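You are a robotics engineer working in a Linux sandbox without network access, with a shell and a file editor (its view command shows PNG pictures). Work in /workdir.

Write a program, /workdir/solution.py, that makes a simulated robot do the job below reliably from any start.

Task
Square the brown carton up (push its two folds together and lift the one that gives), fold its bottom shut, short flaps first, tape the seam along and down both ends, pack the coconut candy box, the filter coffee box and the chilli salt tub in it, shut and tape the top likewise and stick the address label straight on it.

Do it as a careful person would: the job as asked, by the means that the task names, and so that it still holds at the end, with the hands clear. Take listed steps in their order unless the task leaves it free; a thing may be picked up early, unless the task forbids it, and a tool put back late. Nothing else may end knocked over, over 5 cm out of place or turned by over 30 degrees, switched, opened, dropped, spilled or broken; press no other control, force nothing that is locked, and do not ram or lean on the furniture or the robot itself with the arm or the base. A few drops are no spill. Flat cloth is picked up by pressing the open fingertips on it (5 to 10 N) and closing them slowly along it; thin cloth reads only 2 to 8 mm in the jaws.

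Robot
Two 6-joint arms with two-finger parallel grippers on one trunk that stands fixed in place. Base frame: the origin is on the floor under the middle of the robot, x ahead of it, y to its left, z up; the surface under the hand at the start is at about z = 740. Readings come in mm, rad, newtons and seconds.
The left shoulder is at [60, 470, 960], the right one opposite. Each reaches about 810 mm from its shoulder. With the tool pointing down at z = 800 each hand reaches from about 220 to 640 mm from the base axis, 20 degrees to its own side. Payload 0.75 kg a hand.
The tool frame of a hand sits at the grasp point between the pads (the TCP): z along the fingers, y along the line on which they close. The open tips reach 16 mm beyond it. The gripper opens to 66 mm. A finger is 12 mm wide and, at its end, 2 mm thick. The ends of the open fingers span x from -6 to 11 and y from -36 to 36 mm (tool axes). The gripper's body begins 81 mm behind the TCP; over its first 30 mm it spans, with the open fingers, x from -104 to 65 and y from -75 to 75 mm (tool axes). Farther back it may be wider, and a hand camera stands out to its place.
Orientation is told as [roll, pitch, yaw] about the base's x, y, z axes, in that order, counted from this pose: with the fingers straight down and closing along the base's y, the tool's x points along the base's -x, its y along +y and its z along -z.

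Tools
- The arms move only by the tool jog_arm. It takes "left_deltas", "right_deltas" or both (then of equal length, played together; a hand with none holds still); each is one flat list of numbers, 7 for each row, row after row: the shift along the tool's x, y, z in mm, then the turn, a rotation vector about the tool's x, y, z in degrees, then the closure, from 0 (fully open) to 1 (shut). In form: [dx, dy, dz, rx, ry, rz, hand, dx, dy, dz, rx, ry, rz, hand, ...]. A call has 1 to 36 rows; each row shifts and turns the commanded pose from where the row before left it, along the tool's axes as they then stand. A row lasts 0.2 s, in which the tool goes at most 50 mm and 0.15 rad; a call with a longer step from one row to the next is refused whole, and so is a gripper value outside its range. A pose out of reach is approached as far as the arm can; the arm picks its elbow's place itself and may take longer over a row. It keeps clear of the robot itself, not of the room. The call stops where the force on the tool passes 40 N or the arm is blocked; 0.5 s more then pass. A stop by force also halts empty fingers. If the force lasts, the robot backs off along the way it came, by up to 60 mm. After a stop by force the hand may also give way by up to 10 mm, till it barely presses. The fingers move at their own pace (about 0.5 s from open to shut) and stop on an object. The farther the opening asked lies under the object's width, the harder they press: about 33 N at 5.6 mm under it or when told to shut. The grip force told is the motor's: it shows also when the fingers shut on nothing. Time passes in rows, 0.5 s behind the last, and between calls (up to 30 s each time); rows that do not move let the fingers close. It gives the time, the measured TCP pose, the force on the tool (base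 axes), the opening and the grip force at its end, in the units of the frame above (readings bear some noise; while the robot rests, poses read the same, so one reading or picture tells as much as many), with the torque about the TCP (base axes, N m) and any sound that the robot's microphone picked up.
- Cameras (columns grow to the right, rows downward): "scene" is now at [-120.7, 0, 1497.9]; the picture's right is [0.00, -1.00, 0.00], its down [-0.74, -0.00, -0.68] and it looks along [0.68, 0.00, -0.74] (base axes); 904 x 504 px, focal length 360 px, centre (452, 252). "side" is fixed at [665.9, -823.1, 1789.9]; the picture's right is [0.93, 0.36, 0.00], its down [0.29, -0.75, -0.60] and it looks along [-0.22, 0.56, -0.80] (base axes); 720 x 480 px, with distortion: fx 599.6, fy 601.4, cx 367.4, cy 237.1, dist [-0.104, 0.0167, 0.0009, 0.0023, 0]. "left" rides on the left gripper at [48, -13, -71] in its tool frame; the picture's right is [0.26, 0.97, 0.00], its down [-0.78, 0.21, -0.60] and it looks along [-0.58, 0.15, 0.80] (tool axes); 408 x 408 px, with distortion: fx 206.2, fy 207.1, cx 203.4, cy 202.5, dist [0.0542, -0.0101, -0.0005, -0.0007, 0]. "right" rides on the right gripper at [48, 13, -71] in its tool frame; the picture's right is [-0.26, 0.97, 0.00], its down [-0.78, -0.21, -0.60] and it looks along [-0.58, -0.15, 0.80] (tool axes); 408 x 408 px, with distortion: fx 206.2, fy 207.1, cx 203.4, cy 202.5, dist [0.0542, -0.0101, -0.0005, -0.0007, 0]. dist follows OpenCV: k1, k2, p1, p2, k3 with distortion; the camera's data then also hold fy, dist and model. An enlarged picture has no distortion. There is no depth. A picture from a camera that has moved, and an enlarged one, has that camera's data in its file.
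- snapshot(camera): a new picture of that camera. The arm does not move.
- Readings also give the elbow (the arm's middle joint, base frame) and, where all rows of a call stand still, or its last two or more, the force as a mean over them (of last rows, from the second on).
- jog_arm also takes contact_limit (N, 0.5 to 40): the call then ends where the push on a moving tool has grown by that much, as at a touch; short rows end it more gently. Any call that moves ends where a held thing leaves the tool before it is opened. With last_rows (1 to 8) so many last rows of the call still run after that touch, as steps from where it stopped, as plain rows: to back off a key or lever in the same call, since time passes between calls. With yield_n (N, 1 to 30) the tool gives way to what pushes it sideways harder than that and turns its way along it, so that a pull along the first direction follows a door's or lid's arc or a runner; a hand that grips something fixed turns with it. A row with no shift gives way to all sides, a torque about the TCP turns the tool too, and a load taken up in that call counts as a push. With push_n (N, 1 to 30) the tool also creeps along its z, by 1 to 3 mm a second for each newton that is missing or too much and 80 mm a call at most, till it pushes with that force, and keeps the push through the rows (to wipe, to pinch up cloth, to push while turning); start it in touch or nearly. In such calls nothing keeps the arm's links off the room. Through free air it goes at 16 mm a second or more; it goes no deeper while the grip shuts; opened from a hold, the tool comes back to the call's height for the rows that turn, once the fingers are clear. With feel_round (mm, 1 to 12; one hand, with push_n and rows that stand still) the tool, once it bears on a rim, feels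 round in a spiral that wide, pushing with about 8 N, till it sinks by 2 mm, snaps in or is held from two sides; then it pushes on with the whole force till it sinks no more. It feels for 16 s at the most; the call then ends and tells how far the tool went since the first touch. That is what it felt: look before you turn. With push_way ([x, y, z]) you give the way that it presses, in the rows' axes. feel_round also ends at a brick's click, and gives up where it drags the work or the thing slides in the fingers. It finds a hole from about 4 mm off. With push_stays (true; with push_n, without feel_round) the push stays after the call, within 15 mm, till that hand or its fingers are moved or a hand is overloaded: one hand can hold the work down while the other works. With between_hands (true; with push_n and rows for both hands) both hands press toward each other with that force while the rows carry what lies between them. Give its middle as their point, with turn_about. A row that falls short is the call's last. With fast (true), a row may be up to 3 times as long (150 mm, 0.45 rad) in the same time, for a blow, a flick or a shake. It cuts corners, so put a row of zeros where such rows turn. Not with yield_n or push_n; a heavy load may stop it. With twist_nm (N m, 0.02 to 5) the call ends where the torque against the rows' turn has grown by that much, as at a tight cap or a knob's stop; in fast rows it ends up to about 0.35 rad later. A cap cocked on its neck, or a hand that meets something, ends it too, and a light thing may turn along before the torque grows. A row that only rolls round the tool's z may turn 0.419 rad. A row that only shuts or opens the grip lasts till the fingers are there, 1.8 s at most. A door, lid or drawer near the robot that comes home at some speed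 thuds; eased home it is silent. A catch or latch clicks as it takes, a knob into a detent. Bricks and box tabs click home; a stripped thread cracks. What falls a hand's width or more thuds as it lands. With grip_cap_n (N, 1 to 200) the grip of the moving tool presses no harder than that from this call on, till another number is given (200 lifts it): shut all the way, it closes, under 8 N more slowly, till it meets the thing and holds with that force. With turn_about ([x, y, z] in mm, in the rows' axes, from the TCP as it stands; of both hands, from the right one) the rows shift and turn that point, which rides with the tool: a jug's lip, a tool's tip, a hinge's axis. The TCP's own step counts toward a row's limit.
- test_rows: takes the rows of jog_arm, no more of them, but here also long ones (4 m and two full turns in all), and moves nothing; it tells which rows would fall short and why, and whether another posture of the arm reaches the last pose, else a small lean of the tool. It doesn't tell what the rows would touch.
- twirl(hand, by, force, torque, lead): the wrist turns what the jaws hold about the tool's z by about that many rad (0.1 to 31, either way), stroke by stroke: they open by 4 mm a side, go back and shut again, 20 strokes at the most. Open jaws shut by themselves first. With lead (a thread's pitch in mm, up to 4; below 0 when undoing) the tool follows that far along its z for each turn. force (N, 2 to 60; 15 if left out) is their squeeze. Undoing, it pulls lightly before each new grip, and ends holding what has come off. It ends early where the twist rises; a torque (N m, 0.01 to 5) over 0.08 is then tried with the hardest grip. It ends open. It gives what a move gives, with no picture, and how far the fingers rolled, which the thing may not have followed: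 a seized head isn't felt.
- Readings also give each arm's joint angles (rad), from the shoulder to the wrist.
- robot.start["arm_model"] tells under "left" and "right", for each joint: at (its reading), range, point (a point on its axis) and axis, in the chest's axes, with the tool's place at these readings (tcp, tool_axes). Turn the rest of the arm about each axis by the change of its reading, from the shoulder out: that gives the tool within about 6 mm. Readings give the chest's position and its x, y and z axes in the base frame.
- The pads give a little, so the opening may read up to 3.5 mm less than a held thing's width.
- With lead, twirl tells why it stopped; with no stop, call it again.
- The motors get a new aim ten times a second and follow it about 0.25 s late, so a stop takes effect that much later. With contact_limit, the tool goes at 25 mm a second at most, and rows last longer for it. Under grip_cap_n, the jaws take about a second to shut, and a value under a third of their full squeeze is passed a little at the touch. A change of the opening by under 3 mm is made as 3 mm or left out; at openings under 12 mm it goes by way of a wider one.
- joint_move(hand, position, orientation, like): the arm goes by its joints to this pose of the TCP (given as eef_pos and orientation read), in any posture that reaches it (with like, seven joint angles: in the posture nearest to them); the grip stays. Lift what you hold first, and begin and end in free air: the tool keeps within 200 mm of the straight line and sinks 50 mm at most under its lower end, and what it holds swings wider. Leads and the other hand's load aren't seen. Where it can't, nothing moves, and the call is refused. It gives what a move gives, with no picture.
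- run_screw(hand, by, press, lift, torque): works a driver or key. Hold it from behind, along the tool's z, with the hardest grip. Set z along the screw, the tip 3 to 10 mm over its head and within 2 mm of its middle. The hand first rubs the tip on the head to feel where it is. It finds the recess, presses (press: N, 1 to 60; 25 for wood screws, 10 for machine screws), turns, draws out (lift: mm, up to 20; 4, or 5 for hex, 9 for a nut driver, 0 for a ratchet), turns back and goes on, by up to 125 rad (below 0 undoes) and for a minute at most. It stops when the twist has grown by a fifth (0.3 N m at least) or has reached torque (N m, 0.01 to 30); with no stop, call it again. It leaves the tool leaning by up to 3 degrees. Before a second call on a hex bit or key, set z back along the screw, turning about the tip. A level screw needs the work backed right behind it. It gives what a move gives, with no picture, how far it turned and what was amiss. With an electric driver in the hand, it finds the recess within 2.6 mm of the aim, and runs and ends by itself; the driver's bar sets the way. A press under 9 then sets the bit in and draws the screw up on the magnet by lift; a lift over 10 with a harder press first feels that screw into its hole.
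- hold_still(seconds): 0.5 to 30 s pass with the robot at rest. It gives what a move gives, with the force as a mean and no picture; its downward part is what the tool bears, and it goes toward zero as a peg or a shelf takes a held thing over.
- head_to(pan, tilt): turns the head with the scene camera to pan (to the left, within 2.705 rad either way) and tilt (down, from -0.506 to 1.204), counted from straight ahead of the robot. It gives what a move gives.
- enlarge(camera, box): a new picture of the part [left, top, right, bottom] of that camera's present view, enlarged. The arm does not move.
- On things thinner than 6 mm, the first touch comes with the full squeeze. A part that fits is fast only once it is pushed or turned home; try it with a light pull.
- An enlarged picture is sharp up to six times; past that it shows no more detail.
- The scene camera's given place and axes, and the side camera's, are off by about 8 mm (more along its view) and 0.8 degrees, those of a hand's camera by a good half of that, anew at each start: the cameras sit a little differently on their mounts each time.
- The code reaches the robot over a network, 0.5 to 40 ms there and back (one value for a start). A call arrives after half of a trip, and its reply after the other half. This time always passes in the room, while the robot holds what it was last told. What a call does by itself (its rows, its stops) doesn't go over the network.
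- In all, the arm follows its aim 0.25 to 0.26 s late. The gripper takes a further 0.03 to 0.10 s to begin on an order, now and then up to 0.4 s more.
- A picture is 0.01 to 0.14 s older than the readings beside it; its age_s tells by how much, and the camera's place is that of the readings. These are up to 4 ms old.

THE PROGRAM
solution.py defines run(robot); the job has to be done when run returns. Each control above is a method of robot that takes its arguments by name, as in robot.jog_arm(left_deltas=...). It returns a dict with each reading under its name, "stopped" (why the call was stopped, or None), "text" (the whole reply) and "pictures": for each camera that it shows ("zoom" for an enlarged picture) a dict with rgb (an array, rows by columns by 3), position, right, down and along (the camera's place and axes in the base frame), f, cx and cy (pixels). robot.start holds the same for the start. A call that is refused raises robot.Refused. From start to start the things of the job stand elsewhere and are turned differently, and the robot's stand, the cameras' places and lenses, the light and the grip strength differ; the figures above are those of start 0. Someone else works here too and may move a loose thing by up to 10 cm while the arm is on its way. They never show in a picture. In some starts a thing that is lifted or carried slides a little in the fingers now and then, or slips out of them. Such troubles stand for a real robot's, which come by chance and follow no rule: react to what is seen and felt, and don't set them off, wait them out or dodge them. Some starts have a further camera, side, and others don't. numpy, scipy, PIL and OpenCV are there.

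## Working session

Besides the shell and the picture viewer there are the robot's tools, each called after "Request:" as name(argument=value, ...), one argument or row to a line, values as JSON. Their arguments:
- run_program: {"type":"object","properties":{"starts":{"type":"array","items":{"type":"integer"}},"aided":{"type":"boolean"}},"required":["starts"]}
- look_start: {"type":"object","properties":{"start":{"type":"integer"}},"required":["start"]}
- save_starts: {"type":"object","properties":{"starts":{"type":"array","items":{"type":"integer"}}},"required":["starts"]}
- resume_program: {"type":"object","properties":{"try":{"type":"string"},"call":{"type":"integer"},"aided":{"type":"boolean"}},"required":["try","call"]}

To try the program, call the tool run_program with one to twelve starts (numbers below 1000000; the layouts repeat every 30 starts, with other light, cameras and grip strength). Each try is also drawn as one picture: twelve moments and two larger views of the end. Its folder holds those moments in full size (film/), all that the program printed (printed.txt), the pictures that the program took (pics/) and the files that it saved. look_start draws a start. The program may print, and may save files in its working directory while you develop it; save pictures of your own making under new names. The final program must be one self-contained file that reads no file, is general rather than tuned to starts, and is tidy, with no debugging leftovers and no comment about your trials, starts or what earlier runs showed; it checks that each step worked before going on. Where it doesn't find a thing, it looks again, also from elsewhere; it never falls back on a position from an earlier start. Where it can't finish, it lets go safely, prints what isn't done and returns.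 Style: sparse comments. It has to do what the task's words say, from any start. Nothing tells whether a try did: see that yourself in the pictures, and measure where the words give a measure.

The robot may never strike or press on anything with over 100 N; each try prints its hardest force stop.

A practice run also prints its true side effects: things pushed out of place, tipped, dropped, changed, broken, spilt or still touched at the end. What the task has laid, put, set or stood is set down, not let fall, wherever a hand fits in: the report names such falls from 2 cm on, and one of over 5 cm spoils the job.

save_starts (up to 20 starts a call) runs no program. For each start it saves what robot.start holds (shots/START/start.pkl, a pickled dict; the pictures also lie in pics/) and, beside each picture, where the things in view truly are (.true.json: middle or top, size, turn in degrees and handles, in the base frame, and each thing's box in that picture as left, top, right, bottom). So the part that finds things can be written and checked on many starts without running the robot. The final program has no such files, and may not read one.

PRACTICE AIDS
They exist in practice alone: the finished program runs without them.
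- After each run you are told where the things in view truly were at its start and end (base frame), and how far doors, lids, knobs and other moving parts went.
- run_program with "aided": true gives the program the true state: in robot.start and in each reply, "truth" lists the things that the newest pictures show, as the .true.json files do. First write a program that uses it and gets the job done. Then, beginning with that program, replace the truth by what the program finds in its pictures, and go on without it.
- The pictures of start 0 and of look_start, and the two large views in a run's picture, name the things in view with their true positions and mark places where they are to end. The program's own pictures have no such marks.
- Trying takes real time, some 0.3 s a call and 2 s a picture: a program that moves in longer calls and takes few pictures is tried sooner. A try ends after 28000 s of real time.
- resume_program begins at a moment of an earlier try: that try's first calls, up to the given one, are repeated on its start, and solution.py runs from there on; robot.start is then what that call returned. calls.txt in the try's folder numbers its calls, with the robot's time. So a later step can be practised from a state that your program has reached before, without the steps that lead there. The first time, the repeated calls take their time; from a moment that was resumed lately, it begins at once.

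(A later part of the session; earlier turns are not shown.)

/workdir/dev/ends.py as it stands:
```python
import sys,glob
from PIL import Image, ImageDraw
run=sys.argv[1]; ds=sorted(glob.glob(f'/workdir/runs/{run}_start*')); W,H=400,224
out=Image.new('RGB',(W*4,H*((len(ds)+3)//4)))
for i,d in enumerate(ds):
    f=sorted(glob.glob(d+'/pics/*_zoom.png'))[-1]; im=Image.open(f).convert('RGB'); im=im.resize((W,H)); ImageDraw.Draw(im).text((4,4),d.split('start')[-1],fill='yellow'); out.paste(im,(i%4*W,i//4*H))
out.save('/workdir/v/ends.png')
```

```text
truly, at the start (base frame, mm): brown carton middle [408.0, -176.0, 742.0], turned -78.0 degrees; coconut candy box middle [555.0, 62.0, 757.0], turned -11.0 degrees; brown carton inside top [365.0, -186.0, 823.0], turned -78.0 degrees; filter coffee box middle [399.0, 81.0, 760.0], turned 79.0 degrees; chilli salt tub middle [388.0, 233.0, 763.0], turned 100.0 degrees; address label middle [572.0, 193.0, 815.0], turned -102.0 degrees; brown carton left bottom flap middle [317.0, -165.0, 748.0], turned to 0.0 degrees (shut 90.0, open 0.0); brown carton front bottom flap middle [319.0, -195.0, 742.0], turned to 0.0 degrees (shut 90.0, open 0.0); brown carton left wall middle [402.0, -147.0, 748.0], turned to 2.0 degrees (shut 90.0, open 0.0); brown carton back bottom flap middle [352.0, -352.0, 751.0], turned to 0.0 degrees (shut 90.0, open 0.0); brown carton back wall middle [442.0, -333.0, 751.0], turned to 178.0 degrees (shut 90.0, open 0.0); brown carton left top flap middle [488.0, -129.0, 748.0], turned to 0.0 degrees (shut 90.0, open 0.0); brown carton front top flap middle [498.0, -157.0, 742.0], turned to 0.0 degrees (shut 90.0, open 0.0); brown carton back top flap middle [531.0, -314.0, 751.0], turned to 0.0 degrees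 (shut 90.0, open 0.0); label feeder middle [598.0, 187.0, 777.0], turned -102.0 degrees; red tape gun middle [533.0, -502.0, 769.0], turned 28.0 degrees
truly, at the end (base frame, mm): brown carton middle [441.0, -214.0, 792.0], turned -93.0 degrees; coconut candy box middle [378.0, -151.0, 764.0], turned -2.0 degrees; brown carton inside top [359.0, -209.0, 748.0], turned -93.0 degrees; filter coffee box middle [390.0, -218.0, 765.0], turned -5.0 degrees; chilli salt tub middle [306.0, -210.0, 768.0], turned -54.0 degrees; address label middle [321.0, -204.0, 845.0], turned 177.0 degrees; brown carton right top flap middle [357.0, -278.0, 839.0], turned to 90.7 degrees (shut 90.0, open 0.0); brown carton front top flap middle [401.0, -211.0, 843.0], turned to 90.3 degrees (shut 90.0, open 0.0); brown carton back top flap middle [319.0, -203.0, 843.0], turned to 90.3 degrees (shut 90.0, open 0.0); brown carton right wall middle [353.0, -319.0, 792.0], turned to 91.3 degrees (shut 90.0, open 0.0); brown carton left top flap middle [362.0, -136.0, 839.0], turned to 90.0 degrees (shut 90.0, open 0.0)
truly, parts that move: brown carton left bottom flap turns from 90 (shut) to 0 (open) degrees: 0 at the start, 0 to 106 on the way, 89.7 at the end; brown carton front bottom flap turns from 90 (shut) to 0 (open) degrees: 0 at the start, 0 to 90.3 on the way, 90 at the end; brown carton left wall turns from 90 (shut) to 0 (open) degrees: 2 at the start, 2 to 135 on the way, 91.3 at the end; brown carton back bottom flap turns from 90 (shut) to 0 (open) degrees: 0 at the start, 0 to 90.6 on the way, 90 at the end; brown carton back wall turns from 90 (shut) to 0 (open) degrees: 178 at the start, 45 to 178 on the way, 88.7 at the end; brown carton left top flap turns from 90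 (shut) to 0 (open) degrees: 0 at the start, 0 to 105.8 on the way, 90 at the end; brown carton front top flap turns from 90 (shut) to 0 (open) degrees: 0 at the start, -0.9 to 90.3 on the way, 90.3 at the end; brown carton back top flap turns from 90 (shut) to 0 (open) degrees: 0 at the start, -0.5 to 90.3 on the way, 90.3 at the end
The carton is packed, taped and labelled.

start 168: the program ran to its end; ended at 910 s after 595 calls; force stops 0; side effects: none; picture: runs/097_start168/film.png
truly, at the start (base frame, mm): brown carton middle [450.0, -20.0, 742.0], turned -90.0 degrees; coconut candy box middle [326.0, 271.0, 757.0], turned -58.0 degrees; brown carton inside top [405.0, -20.0, 823.0], turned -90.0 degrees; filter coffee box middle [436.0, 320.0, 760.0], turned 79.0 degrees; chilli salt tub middle [445.0, 226.0, 763.0], turned -90.0 degrees; address label middle [555.0, 260.0, 815.0], turned -90.0 degrees; brown carton left bottom flap middle [363.0, 10.0, 748.0], turned to 0.0 degrees (shut 90.0, open 0.0); brown carton front bottom flap middle [359.0, -20.0, 742.0], turned to 0.0 degrees (shut 90.0, open 0.0); brown carton left wall middle [450.0, 10.0, 748.0], turned to 2.0 degrees (shut 90.0, open 0.0); brown carton back bottom flap middle [359.0, -180.0, 751.0], turned to 0.0 degrees (shut 90.0, open 0.0); label feeder middle [581.0, 260.0, 777.0], turned -90.0 degrees; brown carton back wall middle [450.0, -180.0, 751.0], turned to 178.0 degrees (shut 90.0, open 0.0); brown carton left top flap middle [537.0, 10.0, 748.0], turned to 0.0 degrees (shut 90.0, open 0.0); brown carton right bottom flap middle [363.0, -210.0, 745.0], turned to -0.0 degrees (shut 90.0, open 0.0); brown carton front top flap middle [541.0, -20.0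, 742.0], turned to 0.0 degrees (shut 90.0, open 0.0); brown carton right wall middle [450.0, -210.0, 745.0], turned to 2.0 degrees (shut 90.0, open 0.0)
truly, at the end (base frame, mm): brown carton middle [443.0, -220.0, 792.0], turned -96.0 degrees; coconut candy box middle [383.0, -163.0, 764.0], turned 174.0 degrees; brown carton inside top [362.0, -211.0, 748.0], turned -96.0 degrees; filter coffee box middle [395.0, -227.0, 765.0], turned -6.0 degrees; chilli salt tub middle [308.0, -215.0, 766.0], turned 113.0 degrees; address label middle [325.0, -213.0, 845.0], turned 174.0 degrees; brown carton right top flap middle [352.0, -285.0, 838.0], turned to 91.2 degrees (shut 90.0, open 0.0); brown carton front top flap middle [403.0, -216.0, 843.0], turned to 90.3 degrees (shut 90.0, open 0.0); brown carton back top flap middle [320.0, -213.0, 843.0], turned to 90.3 degrees (shut 90.0, open 0.0); brown carton right wall middle [349.0, -326.0, 792.0], turned to 87.7 degrees (shut 90.0, open 0.0); red tape gun middle [471.0, -439.0, 769.0], turned 9.0 degrees; brown carton left top flap middle [371.0, -144.0, 839.0], turned to 90.0 degrees (shut 90.0, open 0.0)
truly, parts that move: brown carton left bottom flap turns from 90 (shut) to 0 (open) degrees: 0 at the start, 0 to 110.3 on the way, 89.7 at the end; brown carton front bottom flap turns from 90 (shut) to 0 (open) degrees: 0 at the start, 0 to 90.3 on the way, 90 at the end; brown carton left wall turns from 90 (shut) to 0 (open) degrees: 2 at the start, 2 to 135 on the way, 87.7 at the end; brown carton back bottom flap turns from 90 (shut) to 0 (open) degrees: 0 at the start, 0 to 90.4 on the way, 90 at the end; brown carton back wall turns from 90 (shut) to 0 (open) degrees: 178 at the start, 45 to 178 on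 the way, 92.3 at the end; brown carton left top flap turns from 90 (shut) to 0 (open) degrees: 0 at the start, 0 to 107.3 on the way, 90 at the end; brown carton right bottom flap turns from 90 (shut) to 0 (open) degrees: -0 at the start, -0 to 158.5 on the way, 89.7 at the end; brown carton front top flap turns from 90 (shut) to 0 (open) degrees: 0 at the start, -1.9 to 90.7 on the way, 90.3 at the end
Trouble packing the goods: the filter coffee box has been moved.
The carton is packed, taped and labelled.

start 169: the program ran to its end; ended at 991 s after 643 calls; force stops 0; side effects: none; picture: runs/097_start169/film.png
truly, at the start (base frame, mm): brown carton middle [357.0, -113.0, 742.0], turned -100.0 degrees; coconut candy box middle [553.0, 45.0, 757.0], turned -179.0 degrees; brown carton inside top [313.0, -106.0, 823.0], turned -100.0 degrees; filter coffee box middle [340.0, 293.0, 760.0], turned -140.0 degrees; chilli salt tub middle [398.0, 83.0, 763.0], turned -168.0 degrees; address label middle [559.0, 162.0, 815.0], turned -78.0 degrees; brown carton left wall middle [362.0, -83.0, 748.0], turned to 2.0 degrees (shut 90.0, open 0.0); brown carton left bottom flap middle [276.0, -69.0, 748.0], turned to 0.0 degrees (shut 90.0, open 0.0); brown carton front bottom flap middle [267.0, -98.0, 742.0], turned to 0.0 degrees (shut 90.0, open 0.0); brown carton back wall middle [330.0, -271.0, 751.0], turned to 178.0 degrees (shut 90.0, open 0.0); brown carton back bottom flap middle [240.0, -255.0, 751.0], turned to 0.0 degrees (shut 90.0, open 0.0); brown carton left top flap middle [448.0, -98.0, 748.0], turned to 0.0 degrees (shut 90.0, open 0.0); brown carton front top flap middle [447.0, -128.0, 742.0], turned to 0.0 degrees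 (shut 90.0, open 0.0); brown carton right wall middle [325.0, -301.0, 745.0], turned to 2.0 degrees (shut 90.0, open 0.0); brown carton back top flap middle [420.0, -286.0, 751.0], turned to 0.0 degrees (shut 90.0, open 0.0); brown carton right bottom flap middle [239.0, -286.0, 745.0], turned to -0.0 degrees (shut 90.0, open 0.0)
truly, at the end (base frame, mm): brown carton middle [435.0, -212.0, 792.0], turned -97.0 degrees; coconut candy box middle [371.0, -143.0, 764.0], turned 174.0 degrees; brown carton inside top [354.0, -201.0, 748.0], turned -97.0 degrees; filter coffee box middle [386.0, -217.0, 766.0], turned 176.0 degrees; chilli salt tub middle [301.0, -198.0, 766.0], turned -23.0 degrees; address label middle [313.0, -194.0, 845.0], turned 173.0 degrees; brown carton right top flap middle [345.0, -272.0, 838.0], turned to 91.3 degrees (shut 90.0, open 0.0); brown carton front top flap middle [395.0, -206.0, 843.0], turned to 90.3 degrees (shut 90.0, open 0.0); brown carton back top flap middle [313.0, -196.0, 843.0], turned to 90.3 degrees (shut 90.0, open 0.0); brown carton right wall middle [339.0, -312.0, 792.0], turned to 89.9 degrees (shut 90.0, open 0.0); red tape gun middle [425.0, -511.0, 769.0], turned 13.0 degrees
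truly, parts that move: brown carton left wall turns from 90 (shut) to 0 (open) degrees: 2 at the start, 2 to 135 on the way, 89.9 at the end; brown carton left bottom flap turns from 90 (shut) to 0 (open) degrees: 0 at the start, 0 to 105 on the way, 89.7 at the end; brown carton front bottom flap turns from 90 (shut) to 0 (open) degrees: 0 at the start, 0 to 90.3 on the way, 90 at the end; brown carton back wall turns from 90 (shut) to 0 (open) degrees: 178 at the start, 45 to 178 on the way, 90.1 at the end; brown carton back bottom flap turns from 90 (shut) to 0 (open) degrees: 0 at the start, 0 to 90.7 on the way, 90 at the end; brown carton left top flap turns from 90 (shut) to 0 (open) degrees: 0 at the start, -2.8 to 105 on the way, 90 at the end; brown carton front top flap turns from 90 (shut) to 0 (open) degrees: 0 at the start, -0.9 to 90.5 on the way, 90.3 at the end; brown carton right wall turns from 90 (shut) to 0 (open) degrees: 2 at the start, 2 to 135 on the way, 89.9 at the end
Trouble packing the goods: the filter coffee box has slipped out of the fingers.
Trouble taping the top: the tape does not cover the seam and both ends.
The carton is packed, taped and labelled.

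start 152: the program ran to its end; ended at 835 s after 541 calls; force stops 0; side effects: none; picture: runs/097_start152/film.png
truly, at the start (base frame, mm): brown carton middle [408.0, -171.0, 742.0], turned -75.0 degrees; coconut candy box middle [336.0, 39.0, 757.0], turned 159.0 degrees; brown carton inside top [365.0, -182.0, 823.0], turned -75.0 degrees; filter coffee box middle [336.0, 148.0, 760.0], turned -160.0 degrees; chilli salt tub middle [367.0, 297.0, 763.0], turned 79.0 degrees; address label middle [566.0, 101.0, 815.0], turned -111.0 degrees; brown carton back wall middle [449.0, -325.0, 751.0], turned to 178.0 degrees (shut 90.0, open 0.0); brown carton back bottom flap middle [361.0, -349.0, 751.0], turned to 0.0 degrees (shut 90.0, open 0.0); brown carton left wall middle [400.0, -142.0, 748.0], turned to 2.0 degrees (shut 90.0, open 0.0); brown carton front bottom flap middle [320.0, -194.0, 742.0], turned to 0.0 degrees (shut 90.0, open 0.0); brown carton left bottom flap middle [316.0, -164.0, 748.0], turned to 0.0 degrees (shut 90.0, open 0.0); brown carton right wall middle [457.0, -355.0, 745.0], turned to 2.0 degrees (shut 90.0, open 0.0); brown carton right bottom flap middle [372.0, -377.0, 745.0], turned to -0.0 degrees (shut 90.0, open 0.0); brown carton back top flap middle [537.0, -302.0, 751.0], turned to 0.0 degrees (shut 90.0, open 0.0); brown carton front top flap middle [496.0, -148.0, 742.0], turned to 0.0 degrees (shut 90.0, open 0.0); brown carton left top flap middle [485.0, -119.0, 748.0], turned to 0.0 degrees (shut 90.0, open 0.0)
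truly, at the end (base frame, mm): brown carton middle [448.0, -222.0, 792.0], turned -91.0 degrees; coconut candy box middle [380.0, -165.0, 764.0], turned 179.0 degrees; brown carton inside top [366.0, -222.0, 748.0], turned -91.0 degrees; filter coffee box middle [401.0, -230.0, 765.0], turned 180.0 degrees; chilli salt tub middle [315.0, -227.0, 768.0], turned -72.0 degrees; address label middle [326.0, -218.0, 845.0], turned 179.0 degrees; brown carton right top flap middle [366.0, -291.0, 838.0], turned to 91.7 degrees (shut 90.0, open 0.0); brown carton front top flap middle [407.0, -222.0, 843.0], turned to 90.2 degrees (shut 90.0, open 0.0); brown carton back top flap middle [325.0, -218.0, 843.0], turned to 90.3 degrees (shut 90.0, open 0.0); brown carton right wall middle [365.0, -332.0, 792.0], turned to 91.0 degrees (shut 90.0, open 0.0); brown carton left top flap middle [366.0, -149.0, 839.0], turned to 90.0 degrees (shut 90.0, open 0.0)
truly, parts that move: brown carton back wall turns from 90 (shut) to 0 (open) degrees: 178 at the start, 45 to 178 on the way, 89 at the end; brown carton back bottom flap turns from 90 (shut) to 0 (open) degrees: 0 at the start, 0 to 90.5 on the way, 90 at the end; brown carton left wall turns from 90 (shut) to 0 (open) degrees: 2 at the start, 2 to 135 on the way, 91 at the end; brown carton front bottom flap turns from 90 (shut) to 0 (open) degrees: 0 at the start, 0 to 90.3 on the way, 90 at the end; brown carton left bottom flap turns from 90 (shut) to 0 (open) degrees: 0 at the start, 0 to 106.9 on the way, 89.7 at the end; brown carton right wall turns from 90 (shut) to 0 (open) degrees: 2 at the start, 2 to 135 on the way, 91 at the end; brown carton right bottom flap turns from 90 (shut) to 0 (open) degrees: -0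 at the start, -0 to 157.4 on the way, 89.7 at the end; brown carton back top flap turns from 90 (shut) to 0 (open) degrees: 0 at the start, -0.3 to 90.3 on the way, 90.3 at the end
The carton is packed, taped and labelled.

start 153: the program ran to its end; ended at 898 s after 585 calls; force stops 0; side effects: none; picture: runs/097_start153/film.png
truly, at the start (base frame, mm): brown carton middle [445.0, -114.0, 742.0], turned -63.0 degrees; coconut candy box middle [481.0, 100.0, 757.0], turned 166.0 degrees; brown carton inside top [405.0, -134.0, 823.0], turned -63.0 degrees; filter coffee box middle [428.0, 319.0, 760.0], turned -73.0 degrees; chilli salt tub middle [354.0, 140.0, 763.0], turned -51.0 degrees; address label middle [552.0, 235.0, 815.0], turned -103.0 degrees; brown carton left bottom flap middle [354.0, -126.0, 748.0], turned to 0.0 degrees (shut 90.0, open 0.0); brown carton front bottom flap middle [364.0, -155.0, 742.0], turned to 0.0 degrees (shut 90.0, open 0.0); brown carton left wall middle [432.0, -87.0, 748.0], turned to 2.0 degrees (shut 90.0, open 0.0); brown carton back bottom flap middle [436.0, -298.0, 751.0], turned to 0.0 degrees (shut 90.0, open 0.0); brown carton back wall middle [517.0, -257.0, 751.0], turned to 178.0 degrees (shut 90.0, open 0.0); brown carton right bottom flap middle [453.0, -323.0, 745.0], turned to -0.0 degrees (shut 90.0, open 0.0); brown carton left top flap middle [510.0, -48.0, 748.0], turned to 0.0 degrees (shut 90.0, open 0.0); brown carton front top flap middle [527.0, -73.0, 742.0], turned to 0.0 degrees (shut 90.0, open 0.0); brown carton right wall middle [531.0, -284.0, 745.0], turned to 2.0 degrees (shut 90.0, open 0.0); brown carton back top flap middle [599.0, -215.0, 751.0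], turned to 0.0 degrees (shut 90.0, open 0.0)
truly, at the end (base frame, mm): brown carton middle [431.0, -220.0, 792.0], turned -94.0 degrees; coconut candy box middle [364.0, -153.0, 764.0], turned 175.0 degrees; brown carton inside top [349.0, -214.0, 748.0], turned -94.0 degrees; filter coffee box middle [380.0, -227.0, 766.0], turned 178.0 degrees; chilli salt tub middle [296.0, -213.0, 766.0], turned 154.0 degrees; address label middle [310.0, -210.0, 845.0], turned 176.0 degrees; brown carton right top flap middle [345.0, -284.0, 836.0], turned to 94.2 degrees (shut 90.0, open 0.0); brown carton front top flap middle [390.0, -217.0, 843.0], turned to 90.2 degrees (shut 90.0, open 0.0); brown carton back top flap middle [308.0, -208.0, 843.0], turned to 90.3 degrees (shut 90.0, open 0.0); brown carton right wall middle [341.0, -324.0, 792.0], turned to 91.1 degrees (shut 90.0, open 0.0)
truly, parts that move: brown carton left bottom flap turns from 90 (shut) to 0 (open) degrees: 0 at the start, 0 to 105.3 on the way, 89.7 at the end; brown carton front bottom flap turns from 90 (shut) to 0 (open) degrees: 0 at the start, 0 to 90.3 on the way, 90 at the end; brown carton left wall turns from 90 (shut) to 0 (open) degrees: 2 at the start, 2 to 135 on the way, 91.1 at the end; brown carton back bottom flap turns from 90 (shut) to 0 (open) degrees: 0 at the start, 0 to 90.7 on the way, 90 at the end; brown carton back wall turns from 90 (shut) to 0 (open) degrees: 178 at the start, 45 to 178 on the way, 88.9 at the end; brown carton right bottom flap turns from 90 (shut) to 0 (open) degrees: -0 at the start, -0 to 157.7 on the way, 89.7 at the end; brown carton left top flap turns from 90 (shut) to 0 (open) degrees: 0 at the start, -4.2 to 104.9 on the way, 90 at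 the end; brown carton front top flap turns from 90 (shut) to 0 (open) degrees: 0 at the start, -2.9 to 90.5 on the way, 90.2 at the end
Trouble packing the goods: the coconut candy box has been moved.
The carton is packed, taped and labelled.

start 154: the program ran to its end; ended at 886 s after 582 calls; force stops 0; side effects: none; picture: runs/097_start154/film.png
truly, at the start (base frame, mm): brown carton middle [392.0, -100.0, 742.0], turned -73.0 degrees; coconut candy box middle [481.0, 194.0, 757.0], turned 91.0 degrees; brown carton inside top [349.0, -113.0, 823.0], turned -73.0 degrees; filter coffee box middle [352.0, 166.0, 760.0], turned -31.0 degrees; chilli salt tub middle [423.0, 313.0, 763.0], turned -132.0 degrees; address label middle [592.0, 202.0, 815.0], turned -71.0 degrees; brown carton left bottom flap middle [299.0, -97.0, 748.0], turned to 0.0 degrees (shut 90.0, open 0.0); brown carton front bottom flap middle [305.0, -127.0, 742.0], turned to 0.0 degrees (shut 90.0, open 0.0); brown carton left wall middle [383.0, -71.0, 748.0], turned to 2.0 degrees (shut 90.0, open 0.0); brown carton left top flap middle [467.0, -46.0, 748.0], turned to 0.0 degrees (shut 90.0, open 0.0); brown carton front top flap middle [479.0, -73.0, 742.0], turned to 0.0 degrees (shut 90.0, open 0.0); brown carton back bottom flap middle [351.0, -280.0, 751.0], turned to 0.0 degrees (shut 90.0, open 0.0); label feeder middle [617.0, 211.0, 777.0], turned -71.0 degrees; brown carton back wall middle [439.0, -253.0, 751.0], turned to 178.0 degrees (shut 90.0, open 0.0); brown carton right bottom flap middle [364.0, -307.0, 745.0], turned to -0.0 degrees (shut 90.0, open 0.0); brown carton right wall middle [448.0, -282.0, 745.0], turned to 2.0 degrees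 (shut 90.0, open 0.0)
truly, at the end (base frame, mm): brown carton middle [446.0, -212.0, 792.0], turned -89.0 degrees; coconut candy box middle [379.0, -159.0, 764.0], turned -179.0 degrees; brown carton inside top [364.0, -214.0, 748.0], turned -89.0 degrees; filter coffee box middle [398.0, -220.0, 765.0], turned 2.0 degrees; chilli salt tub middle [311.0, -219.0, 768.0], turned 49.0 degrees; address label middle [326.0, -212.0, 845.0], turned -178.0 degrees; brown carton right top flap middle [367.0, -283.0, 839.0], turned to 90.0 degrees (shut 90.0, open 0.0); brown carton front top flap middle [405.0, -213.0, 843.0], turned to 90.3 degrees (shut 90.0, open 0.0); brown carton back top flap middle [323.0, -210.0, 843.0], turned to 90.3 degrees (shut 90.0, open 0.0); brown carton right wall middle [366.0, -323.0, 792.0], turned to 91.7 degrees (shut 90.0, open 0.0); brown carton left top flap middle [361.0, -140.0, 839.0], turned to 90.0 degrees (shut 90.0, open 0.0)
truly, parts that move: brown carton left bottom flap turns from 90 (shut) to 0 (open) degrees: 0 at the start, 0 to 106.1 on the way, 89.7 at the end; brown carton front bottom flap turns from 90 (shut) to 0 (open) degrees: 0 at the start, 0 to 90.3 on the way, 90 at the end; brown carton left wall turns from 90 (shut) to 0 (open) degrees: 2 at the start, 2 to 135 on the way, 91.7 at the end; brown carton left top flap turns from 90 (shut) to 0 (open) degrees: 0 at the start, 0 to 106 on the way, 90 at the end; brown carton front top flap turns from 90 (shut) to 0 (open) degrees: 0 at the start, -1.6 to 90.3 on the way, 90.3 at the end; brown carton back bottom flap turns from 90 (shut) to 0 (open) degrees: 0 at the start, 0 to 90.5 on the way, 90 at the end; brown carton back wall turns from 90 (shut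) to 0 (open) degrees: 178 at the start, 45 to 178 on the way, 88.3 at the end; brown carton right bottom flap turns from 90 (shut) to 0 (open) degrees: -0 at the start, -0 to 153.1 on the way, 89.7 at the end
Trouble packing the goods: the coconut candy box has been moved.
The carton is packed, taped and labelled.

start 155: the program ran to its end; ended at 840 s after 542 calls; force stops 0; side effects: none; picture: runs/097_start155/film.png
truly, at the start (base frame, mm): brown carton middle [465.0, -88.0, 742.0], turned -93.0 degrees; coconut candy box middle [389.0, 104.0, 757.0], turned 87.0 degrees; brown carton inside top [421.0, -85.0, 823.0], turned -93.0 degrees; filter coffee box middle [293.0, 67.0, 760.0], turned 53.0 degrees; chilli salt tub middle [404.0, 270.0, 763.0], turned -19.0 degrees; address label middle [520.0, 193.0, 815.0], turned -67.0 degrees; label feeder middle [544.0, 204.0, 777.0], turned -67.0 degrees; brown carton front bottom flap middle [374.0, -82.0, 742.0], turned to 0.0 degrees (shut 90.0, open 0.0); brown carton left bottom flap middle [380.0, -53.0, 748.0], turned to 0.0 degrees (shut 90.0, open 0.0); brown carton back bottom flap middle [365.0, -242.0, 751.0], turned to 0.0 degrees (shut 90.0, open 0.0); brown carton left wall middle [467.0, -57.0, 748.0], turned to 2.0 degrees (shut 90.0, open 0.0); brown carton right bottom flap middle [368.0, -272.0, 745.0], turned to -0.0 degrees (shut 90.0, open 0.0); brown carton back wall middle [457.0, -247.0, 751.0], turned to 178.0 degrees (shut 90.0, open 0.0); brown carton right wall middle [455.0, -277.0, 745.0], turned to 2.0 degrees (shut 90.0, open 0.0); brown carton left top flap middle [554.0, -62.0, 748.0], turned to 0.0 degrees (shut 90.0, open 0.0); brown carton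 front top flap middle [557.0, -93.0, 742.0], turned to 0.0 degrees (shut 90.0, open 0.0)
truly, at the end (base frame, mm): brown carton middle [447.0, -219.0, 792.0], turned -89.0 degrees; coconut candy box middle [384.0, -160.0, 764.0], turned 2.0 degrees; brown carton inside top [366.0, -220.0, 748.0], turned -89.0 degrees; filter coffee box middle [400.0, -225.0, 765.0], turned 0.0 degrees; chilli salt tub middle [317.0, -224.0, 768.0], turned -171.0 degrees; address label middle [328.0, -218.0, 845.0], turned -179.0 degrees; brown carton right top flap middle [368.0, -289.0, 839.0], turned to 90.6 degrees (shut 90.0, open 0.0); brown carton front top flap middle [407.0, -219.0, 843.0], turned to 90.3 degrees (shut 90.0, open 0.0); brown carton back top flap middle [324.0, -216.0, 843.0], turned to 90.3 degrees (shut 90.0, open 0.0); brown carton right wall middle [367.0, -330.0, 792.0], turned to 91.5 degrees (shut 90.0, open 0.0); brown carton left top flap middle [363.0, -147.0, 839.0], turned to 90.0 degrees (shut 90.0, open 0.0)
truly, parts that move: brown carton front bottom flap turns from 90 (shut) to 0 (open) degrees: 0 at the start, -0.1 to 90.3 on the way, 90 at the end; brown carton left bottom flap turns from 90 (shut) to 0 (open) degrees: 0 at the start, 0 to 105.6 on the way, 89.7 at the end; brown carton back bottom flap turns from 90 (shut) to 0 (open) degrees: 0 at the start, 0 to 90.6 on the way, 90 at the end; brown carton left wall turns from 90 (shut) to 0 (open) degrees: 2 at the start, 2 to 135 on the way, 91.5 at the end; brown carton right bottom flap turns from 90 (shut) to 0 (open) degrees: -0 at the start, -0 to 153.8 on the way, 89.7 at the end; brown carton back wall turns from 90 (shut) to 0 (open) degrees: 178 at the start, 45 to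 178 on the way, 88.5 at the end; brown carton right wall turns from 90 (shut) to 0 (open) degrees: 2 at the start, 2 to 135 on the way, 91.5 at the end; brown carton left top flap turns from 90 (shut) to 0 (open) degrees: 0 at the start, 0 to 105.6 on the way, 90 at the end
The carton is packed, taped and labelled.

start 156: the program ran to its end; ended at 876 s after 563 calls; force stops 0; side effects: none; picture: runs/097_start156/film.png
truly, at the start (base frame, mm): brown carton middle [414.0, -124.0, 742.0], turned -86.0 degrees; coconut candy box middle [400.0, 140.0, 757.0], turned -155.0 degrees; brown carton inside top [369.0, -127.0, 823.0], turned -86.0 degrees; filter coffee box middle [381.0, 258.0, 760.0], turned -21.0 degrees; chilli salt tub middle [461.0, 395.0, 763.0], turned -92.0 degrees; address label middle [582.0, 250.0, 815.0], turned -78.0 degrees; brown carton left bottom flap middle [324.0, -100.0, 748.0], turned to 0.0 degrees (shut 90.0, open 0.0); brown carton front bottom flap middle [323.0, -131.0, 742.0], turned to 0.0 degrees (shut 90.0, open 0.0); brown carton left wall middle [412.0, -94.0, 748.0], turned to 2.0 degrees (shut 90.0, open 0.0); label feeder middle [607.0, 256.0, 777.0], turned -78.0 degrees; brown carton back bottom flap middle [335.0, -290.0, 751.0], turned to 0.0 degrees (shut 90.0, open 0.0); brown carton left top flap middle [499.0, -87.0, 748.0], turned to 0.0 degrees (shut 90.0, open 0.0); brown carton back wall middle [426.0, -283.0, 751.0], turned to 178.0 degrees (shut 90.0, open 0.0); brown carton front top flap middle [505.0, -117.0, 742.0], turned to 0.0 degrees (shut 90.0, open 0.0); brown carton right bottom flap middle [341.0, -320.0, 745.0], turned to -0.0 degrees (shut 90.0, open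 0.0); brown carton right wall middle [429.0, -313.0, 745.0], turned to 2.0 degrees (shut 90.0, open 0.0)
truly, at the end (base frame, mm): brown carton middle [446.0, -214.0, 792.0], turned -88.0 degrees; coconut candy box middle [381.0, -163.0, 764.0], turned -177.0 degrees; brown carton inside top [364.0, -216.0, 748.0], turned -88.0 degrees; filter coffee box middle [399.0, -222.0, 765.0], turned 2.0 degrees; chilli salt tub middle [314.0, -223.0, 768.0], turned 89.0 degrees; address label middle [325.0, -216.0, 845.0], turned -178.0 degrees; brown carton right top flap middle [367.0, -284.0, 839.0], turned to 90.2 degrees (shut 90.0, open 0.0); brown carton front top flap middle [405.0, -215.0, 843.0], turned to 90.2 degrees (shut 90.0, open 0.0); brown carton back top flap middle [323.0, -212.0, 843.0], turned to 90.3 degrees (shut 90.0, open 0.0); brown carton right wall middle [367.0, -325.0, 792.0], turned to 92.0 degrees (shut 90.0, open 0.0); brown carton left top flap middle [360.0, -142.0, 839.0], turned to 90.0 degrees (shut 90.0, open 0.0)
truly, parts that move: brown carton left bottom flap turns from 90 (shut) to 0 (open) degrees: 0 at the start, 0 to 106 on the way, 89.7 at the end; brown carton front bottom flap turns from 90 (shut) to 0 (open) degrees: 0 at the start, 0 to 90.3 on the way, 90 at the end; brown carton left wall turns from 90 (shut) to 0 (open) degrees: 2 at the start, 2 to 135 on the way, 92 at the end; brown carton back bottom flap turns from 90 (shut) to 0 (open) degrees: 0 at the start, 0 to 90.6 on the way, 90 at the end; brown carton left top flap turns from 90 (shut) to 0 (open) degrees: 0 at the start, 0 to 106.4 on the way, 90 at the end; brown carton back wall turns from 90 (shut) to 0 (open) degrees: 178 at the start, 45 to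 178 on the way, 88 at the end; brown carton front top flap turns from 90 (shut) to 0 (open) degrees: 0 at the start, -1.5 to 90.3 on the way, 90.2 at the end; brown carton right bottom flap turns from 90 (shut) to 0 (open) degrees: -0 at the start, -0 to 154.2 on the way, 89.7 at the end
The carton is packed, taped and labelled.

start 157: the program ran to its end; ended at 1008 s after 660 calls; force stops 0; side effects: none; picture: runs/097_start157/film.png
truly, at the start (base frame, mm): brown carton middle [347.0, -118.0, 742.0], turned -95.0 degrees; coconut candy box middle [360.0, 52.0, 757.0], turned -9.0 degrees; brown carton inside top [303.0, -114.0, 823.0], turned -95.0 degrees; filter coffee box middle [318.0, 148.0, 760.0], turned -3.0 degrees; chilli salt tub middle [326.0, 280.0, 763.0], turned 38.0 degrees; address label middle [495.0, 152.0, 815.0], turned -95.0 degrees; brown carton left bottom flap middle [263.0, -80.0, 748.0], turned to 0.0 degrees (shut 90.0, open 0.0); brown carton front bottom flap middle [256.0, -110.0, 742.0], turned to 0.0 degrees (shut 90.0, open 0.0); label feeder middle [521.0, 150.0, 777.0], turned -95.0 degrees; brown carton left wall middle [350.0, -88.0, 748.0], turned to 2.0 degrees (shut 90.0, open 0.0); brown carton left top flap middle [437.0, -95.0, 748.0], turned to 0.0 degrees (shut 90.0, open 0.0); brown carton back bottom flap middle [242.0, -269.0, 751.0], turned to 0.0 degrees (shut 90.0, open 0.0); brown carton front top flap middle [438.0, -126.0, 742.0], turned to 0.0 degrees (shut 90.0, open 0.0); brown carton back wall middle [333.0, -277.0, 751.0], turned to 178.0 degrees (shut 90.0, open 0.0); brown carton right bottom flap middle [244.0, -299.0, 745.0], turned to -0.0 degrees (shut 90.0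, open 0.0); brown carton right wall middle [331.0, -307.0, 745.0], turned to 2.0 degrees (shut 90.0, open 0.0)
truly, at the end (base frame, mm): brown carton middle [501.0, -217.0, 792.0], turned -87.0 degrees; coconut candy box middle [431.0, -162.0, 764.0], turned 2.0 degrees; brown carton inside top [419.0, -221.0, 748.0], turned -87.0 degrees; filter coffee box middle [453.0, -224.0, 765.0], turned 3.0 degrees; chilli salt tub middle [371.0, -226.0, 768.0], turned -140.0 degrees; address label middle [384.0, -219.0, 845.0], turned -177.0 degrees; brown carton right top flap middle [425.0, -289.0, 837.0], turned to 92.6 degrees (shut 90.0, open 0.0); brown carton back top flap middle [378.0, -217.0, 843.0], turned to 90.3 degrees (shut 90.0, open 0.0); brown carton front top flap middle [460.0, -219.0, 843.0], turned to 90.3 degrees (shut 90.0, open 0.0); brown carton right wall middle [425.0, -330.0, 792.0], turned to 92.2 degrees (shut 90.0, open 0.0); brown carton left top flap middle [413.0, -147.0, 839.0], turned to 90.0 degrees (shut 90.0, open 0.0); brown carton back wall middle [337.0, -220.0, 792.0], turned to 87.8 degrees (shut 90.0, open 0.0)
truly, parts that move: brown carton left bottom flap turns from 90 (shut) to 0 (open) degrees: 0 at the start, 0 to 105.9 on the way, 89.7 at the end; brown carton front bottom flap turns from 90 (shut) to 0 (open) degrees: 0 at the start, 0 to 90.4 on the way, 90 at the end; brown carton left wall turns from 90 (shut) to 0 (open) degrees: 2 at the start, 2 to 135 on the way, 92.2 at the end; brown carton left top flap turns from 90 (shut) to 0 (open) degrees: 0 at the start, 0 to 105.8 on the way, 90 at the end; brown carton back bottom flap turns from 90 (shut) to 0 (open) degrees: 0 at the start, 0 to 90.7 on the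 way, 90 at the end; brown carton front top flap turns from 90 (shut) to 0 (open) degrees: 0 at the start, -1.2 to 90.4 on the way, 90.3 at the end; brown carton back wall turns from 90 (shut) to 0 (open) degrees: 178 at the start, 45 to 178 on the way, 87.8 at the end; brown carton right bottom flap turns from 90 (shut) to 0 (open) degrees: -0 at the start, -0 to 155.9 on the way, 89.7 at the end
Trouble packing the goods: the filter coffee box has slipped out of the fingers.
Trouble packing the goods: the chilli salt tub has slipped out of the fingers.
The carton is packed, taped and labelled.
```

```bash
cd /workdir && cp solution.py keep/sol_097.py && rm -rf keep/src_097 && cp -r src keep/src_097 && python3 dev/ends.py 097; ls runs/097_start164 runs/097_start164/film
```

```text
runs/097_start164:
calls.txt
film
film.png
pics
printed.txt
solution.py

runs/097_start164/film:
00_0s.png
01_36s.png
02_72s.png
03_108s.png
04_154s.png
05_218s.png
06_270s.png
07_375s.png
08_524s.png
09_651s.png
10_762s.png
11_859s.png
```

View /workdir/v/ends.png

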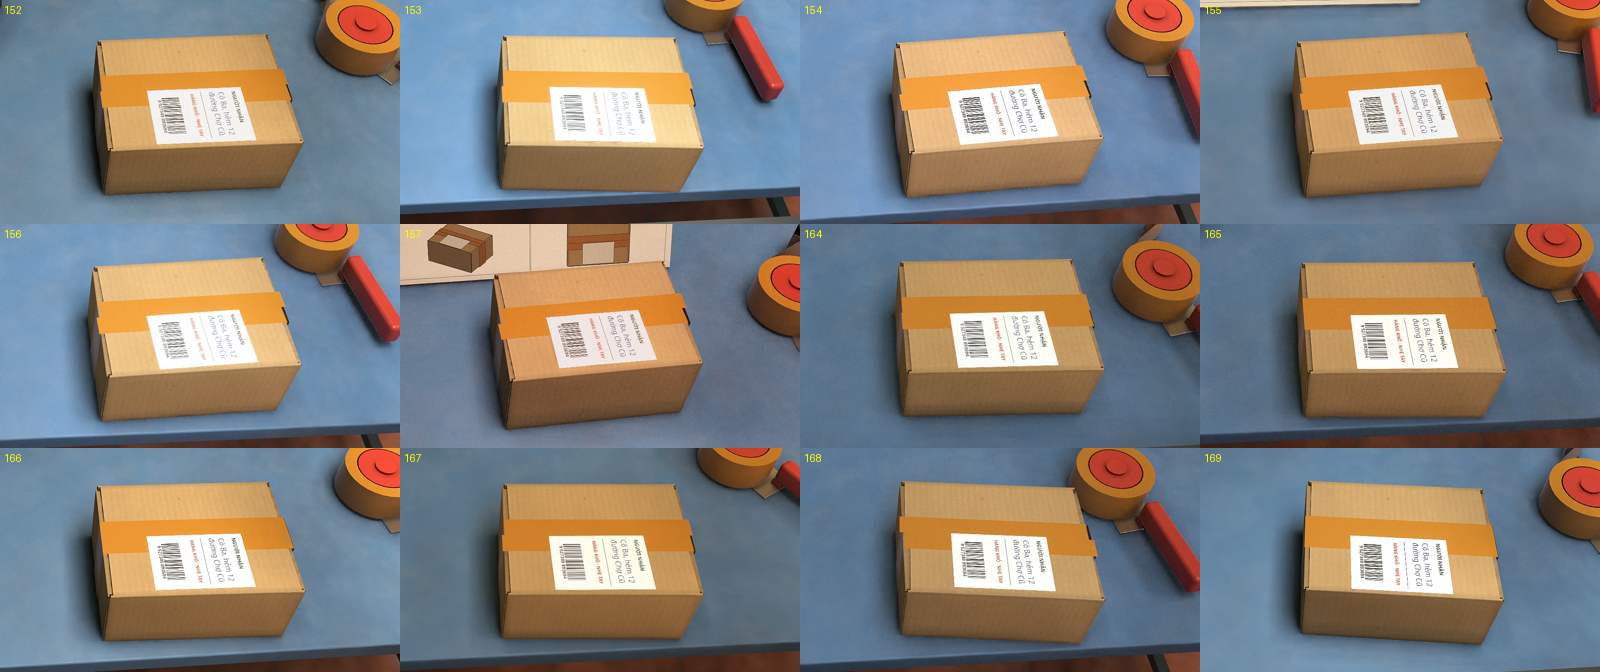

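```bash
cd /workdir && cat dev/ends.py; ls runs/097_start164/pics | wc -l; ls runs/097_start164/pics | grep -v json | tail -40 | tr '\n' ' '; grep -n "enlarge" runs/097_start164/calls.txt | grep -v scene | tail -20
```

```text
import sys,glob
from PIL import Image, ImageDraw
run=sys.argv[1]; ds=sorted(glob.glob(f'/workdir/runs/{run}_start*')); W,H=400,224
out=Image.new('RGB',(W*4,H*((len(ds)+3)//4)))
for i,d in enumerate(ds):
    f=sorted(glob.glob(d+'/pics/*_zoom.png'))[-1]; im=Image.open(f).convert('RGB'); im=im.resize((W,H)); ImageDraw.Draw(im).text((4,4),d.split('start')[-1],fill='yellow'); out.paste(im,(i%4*W,i//4*H))
out.save('/workdir/v/ends.png')
260
398_zoom.png 402_zoom.png 405_zoom.png 412_zoom.png 413_zoom.png 414_zoom.png 419_zoom.png 423_zoom.png 431_zoom.png 432_zoom.png 433_zoom.png 438_zoom.png 442_zoom.png 444_zoom.png 452_zoom.png 459_zoom.png 464_zoom.png 470_zoom.png 476_zoom.png 481_zoom.png 491_zoom.png 494_zoom.png 498_zoom.png 503_zoom.png 506_zoom.png 507_zoom.png 517_zoom.png 525_zoom.png 567_zoom.png 576_zoom.png 577_zoom.png 578_zoom.png 579_zoom.png 584_zoom.png 585_zoom.png 590_zoom.png 600_zoom.png 601_zoom.png 619_zoom.png 620_zoom.png 441:441 659.5 s enlarge
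444:444 663.1 s enlarge
448:448 668.2 s enlarge
453:453 677.1 s enlarge
456:456 681.7 s enlarge
457:457 681.9 s enlarge
466:466 693.9 s enlarge
473:473 705.7 s enlarge
513:513 770.9 s enlarge
522:522 784.5 s enlarge
523:523 784.7 s enlarge
524:524 784.8 s enlarge
525:525 784.8 s enlarge
530:530 791.9 s enlarge
531:531 792.1 s enlarge
536:536 799.0 s enlarge
545:545 814.3 s enlarge
546:546 814.6 s enlarge
563:563 858.8 s enlarge
564:564 859.1 s enlarge
```

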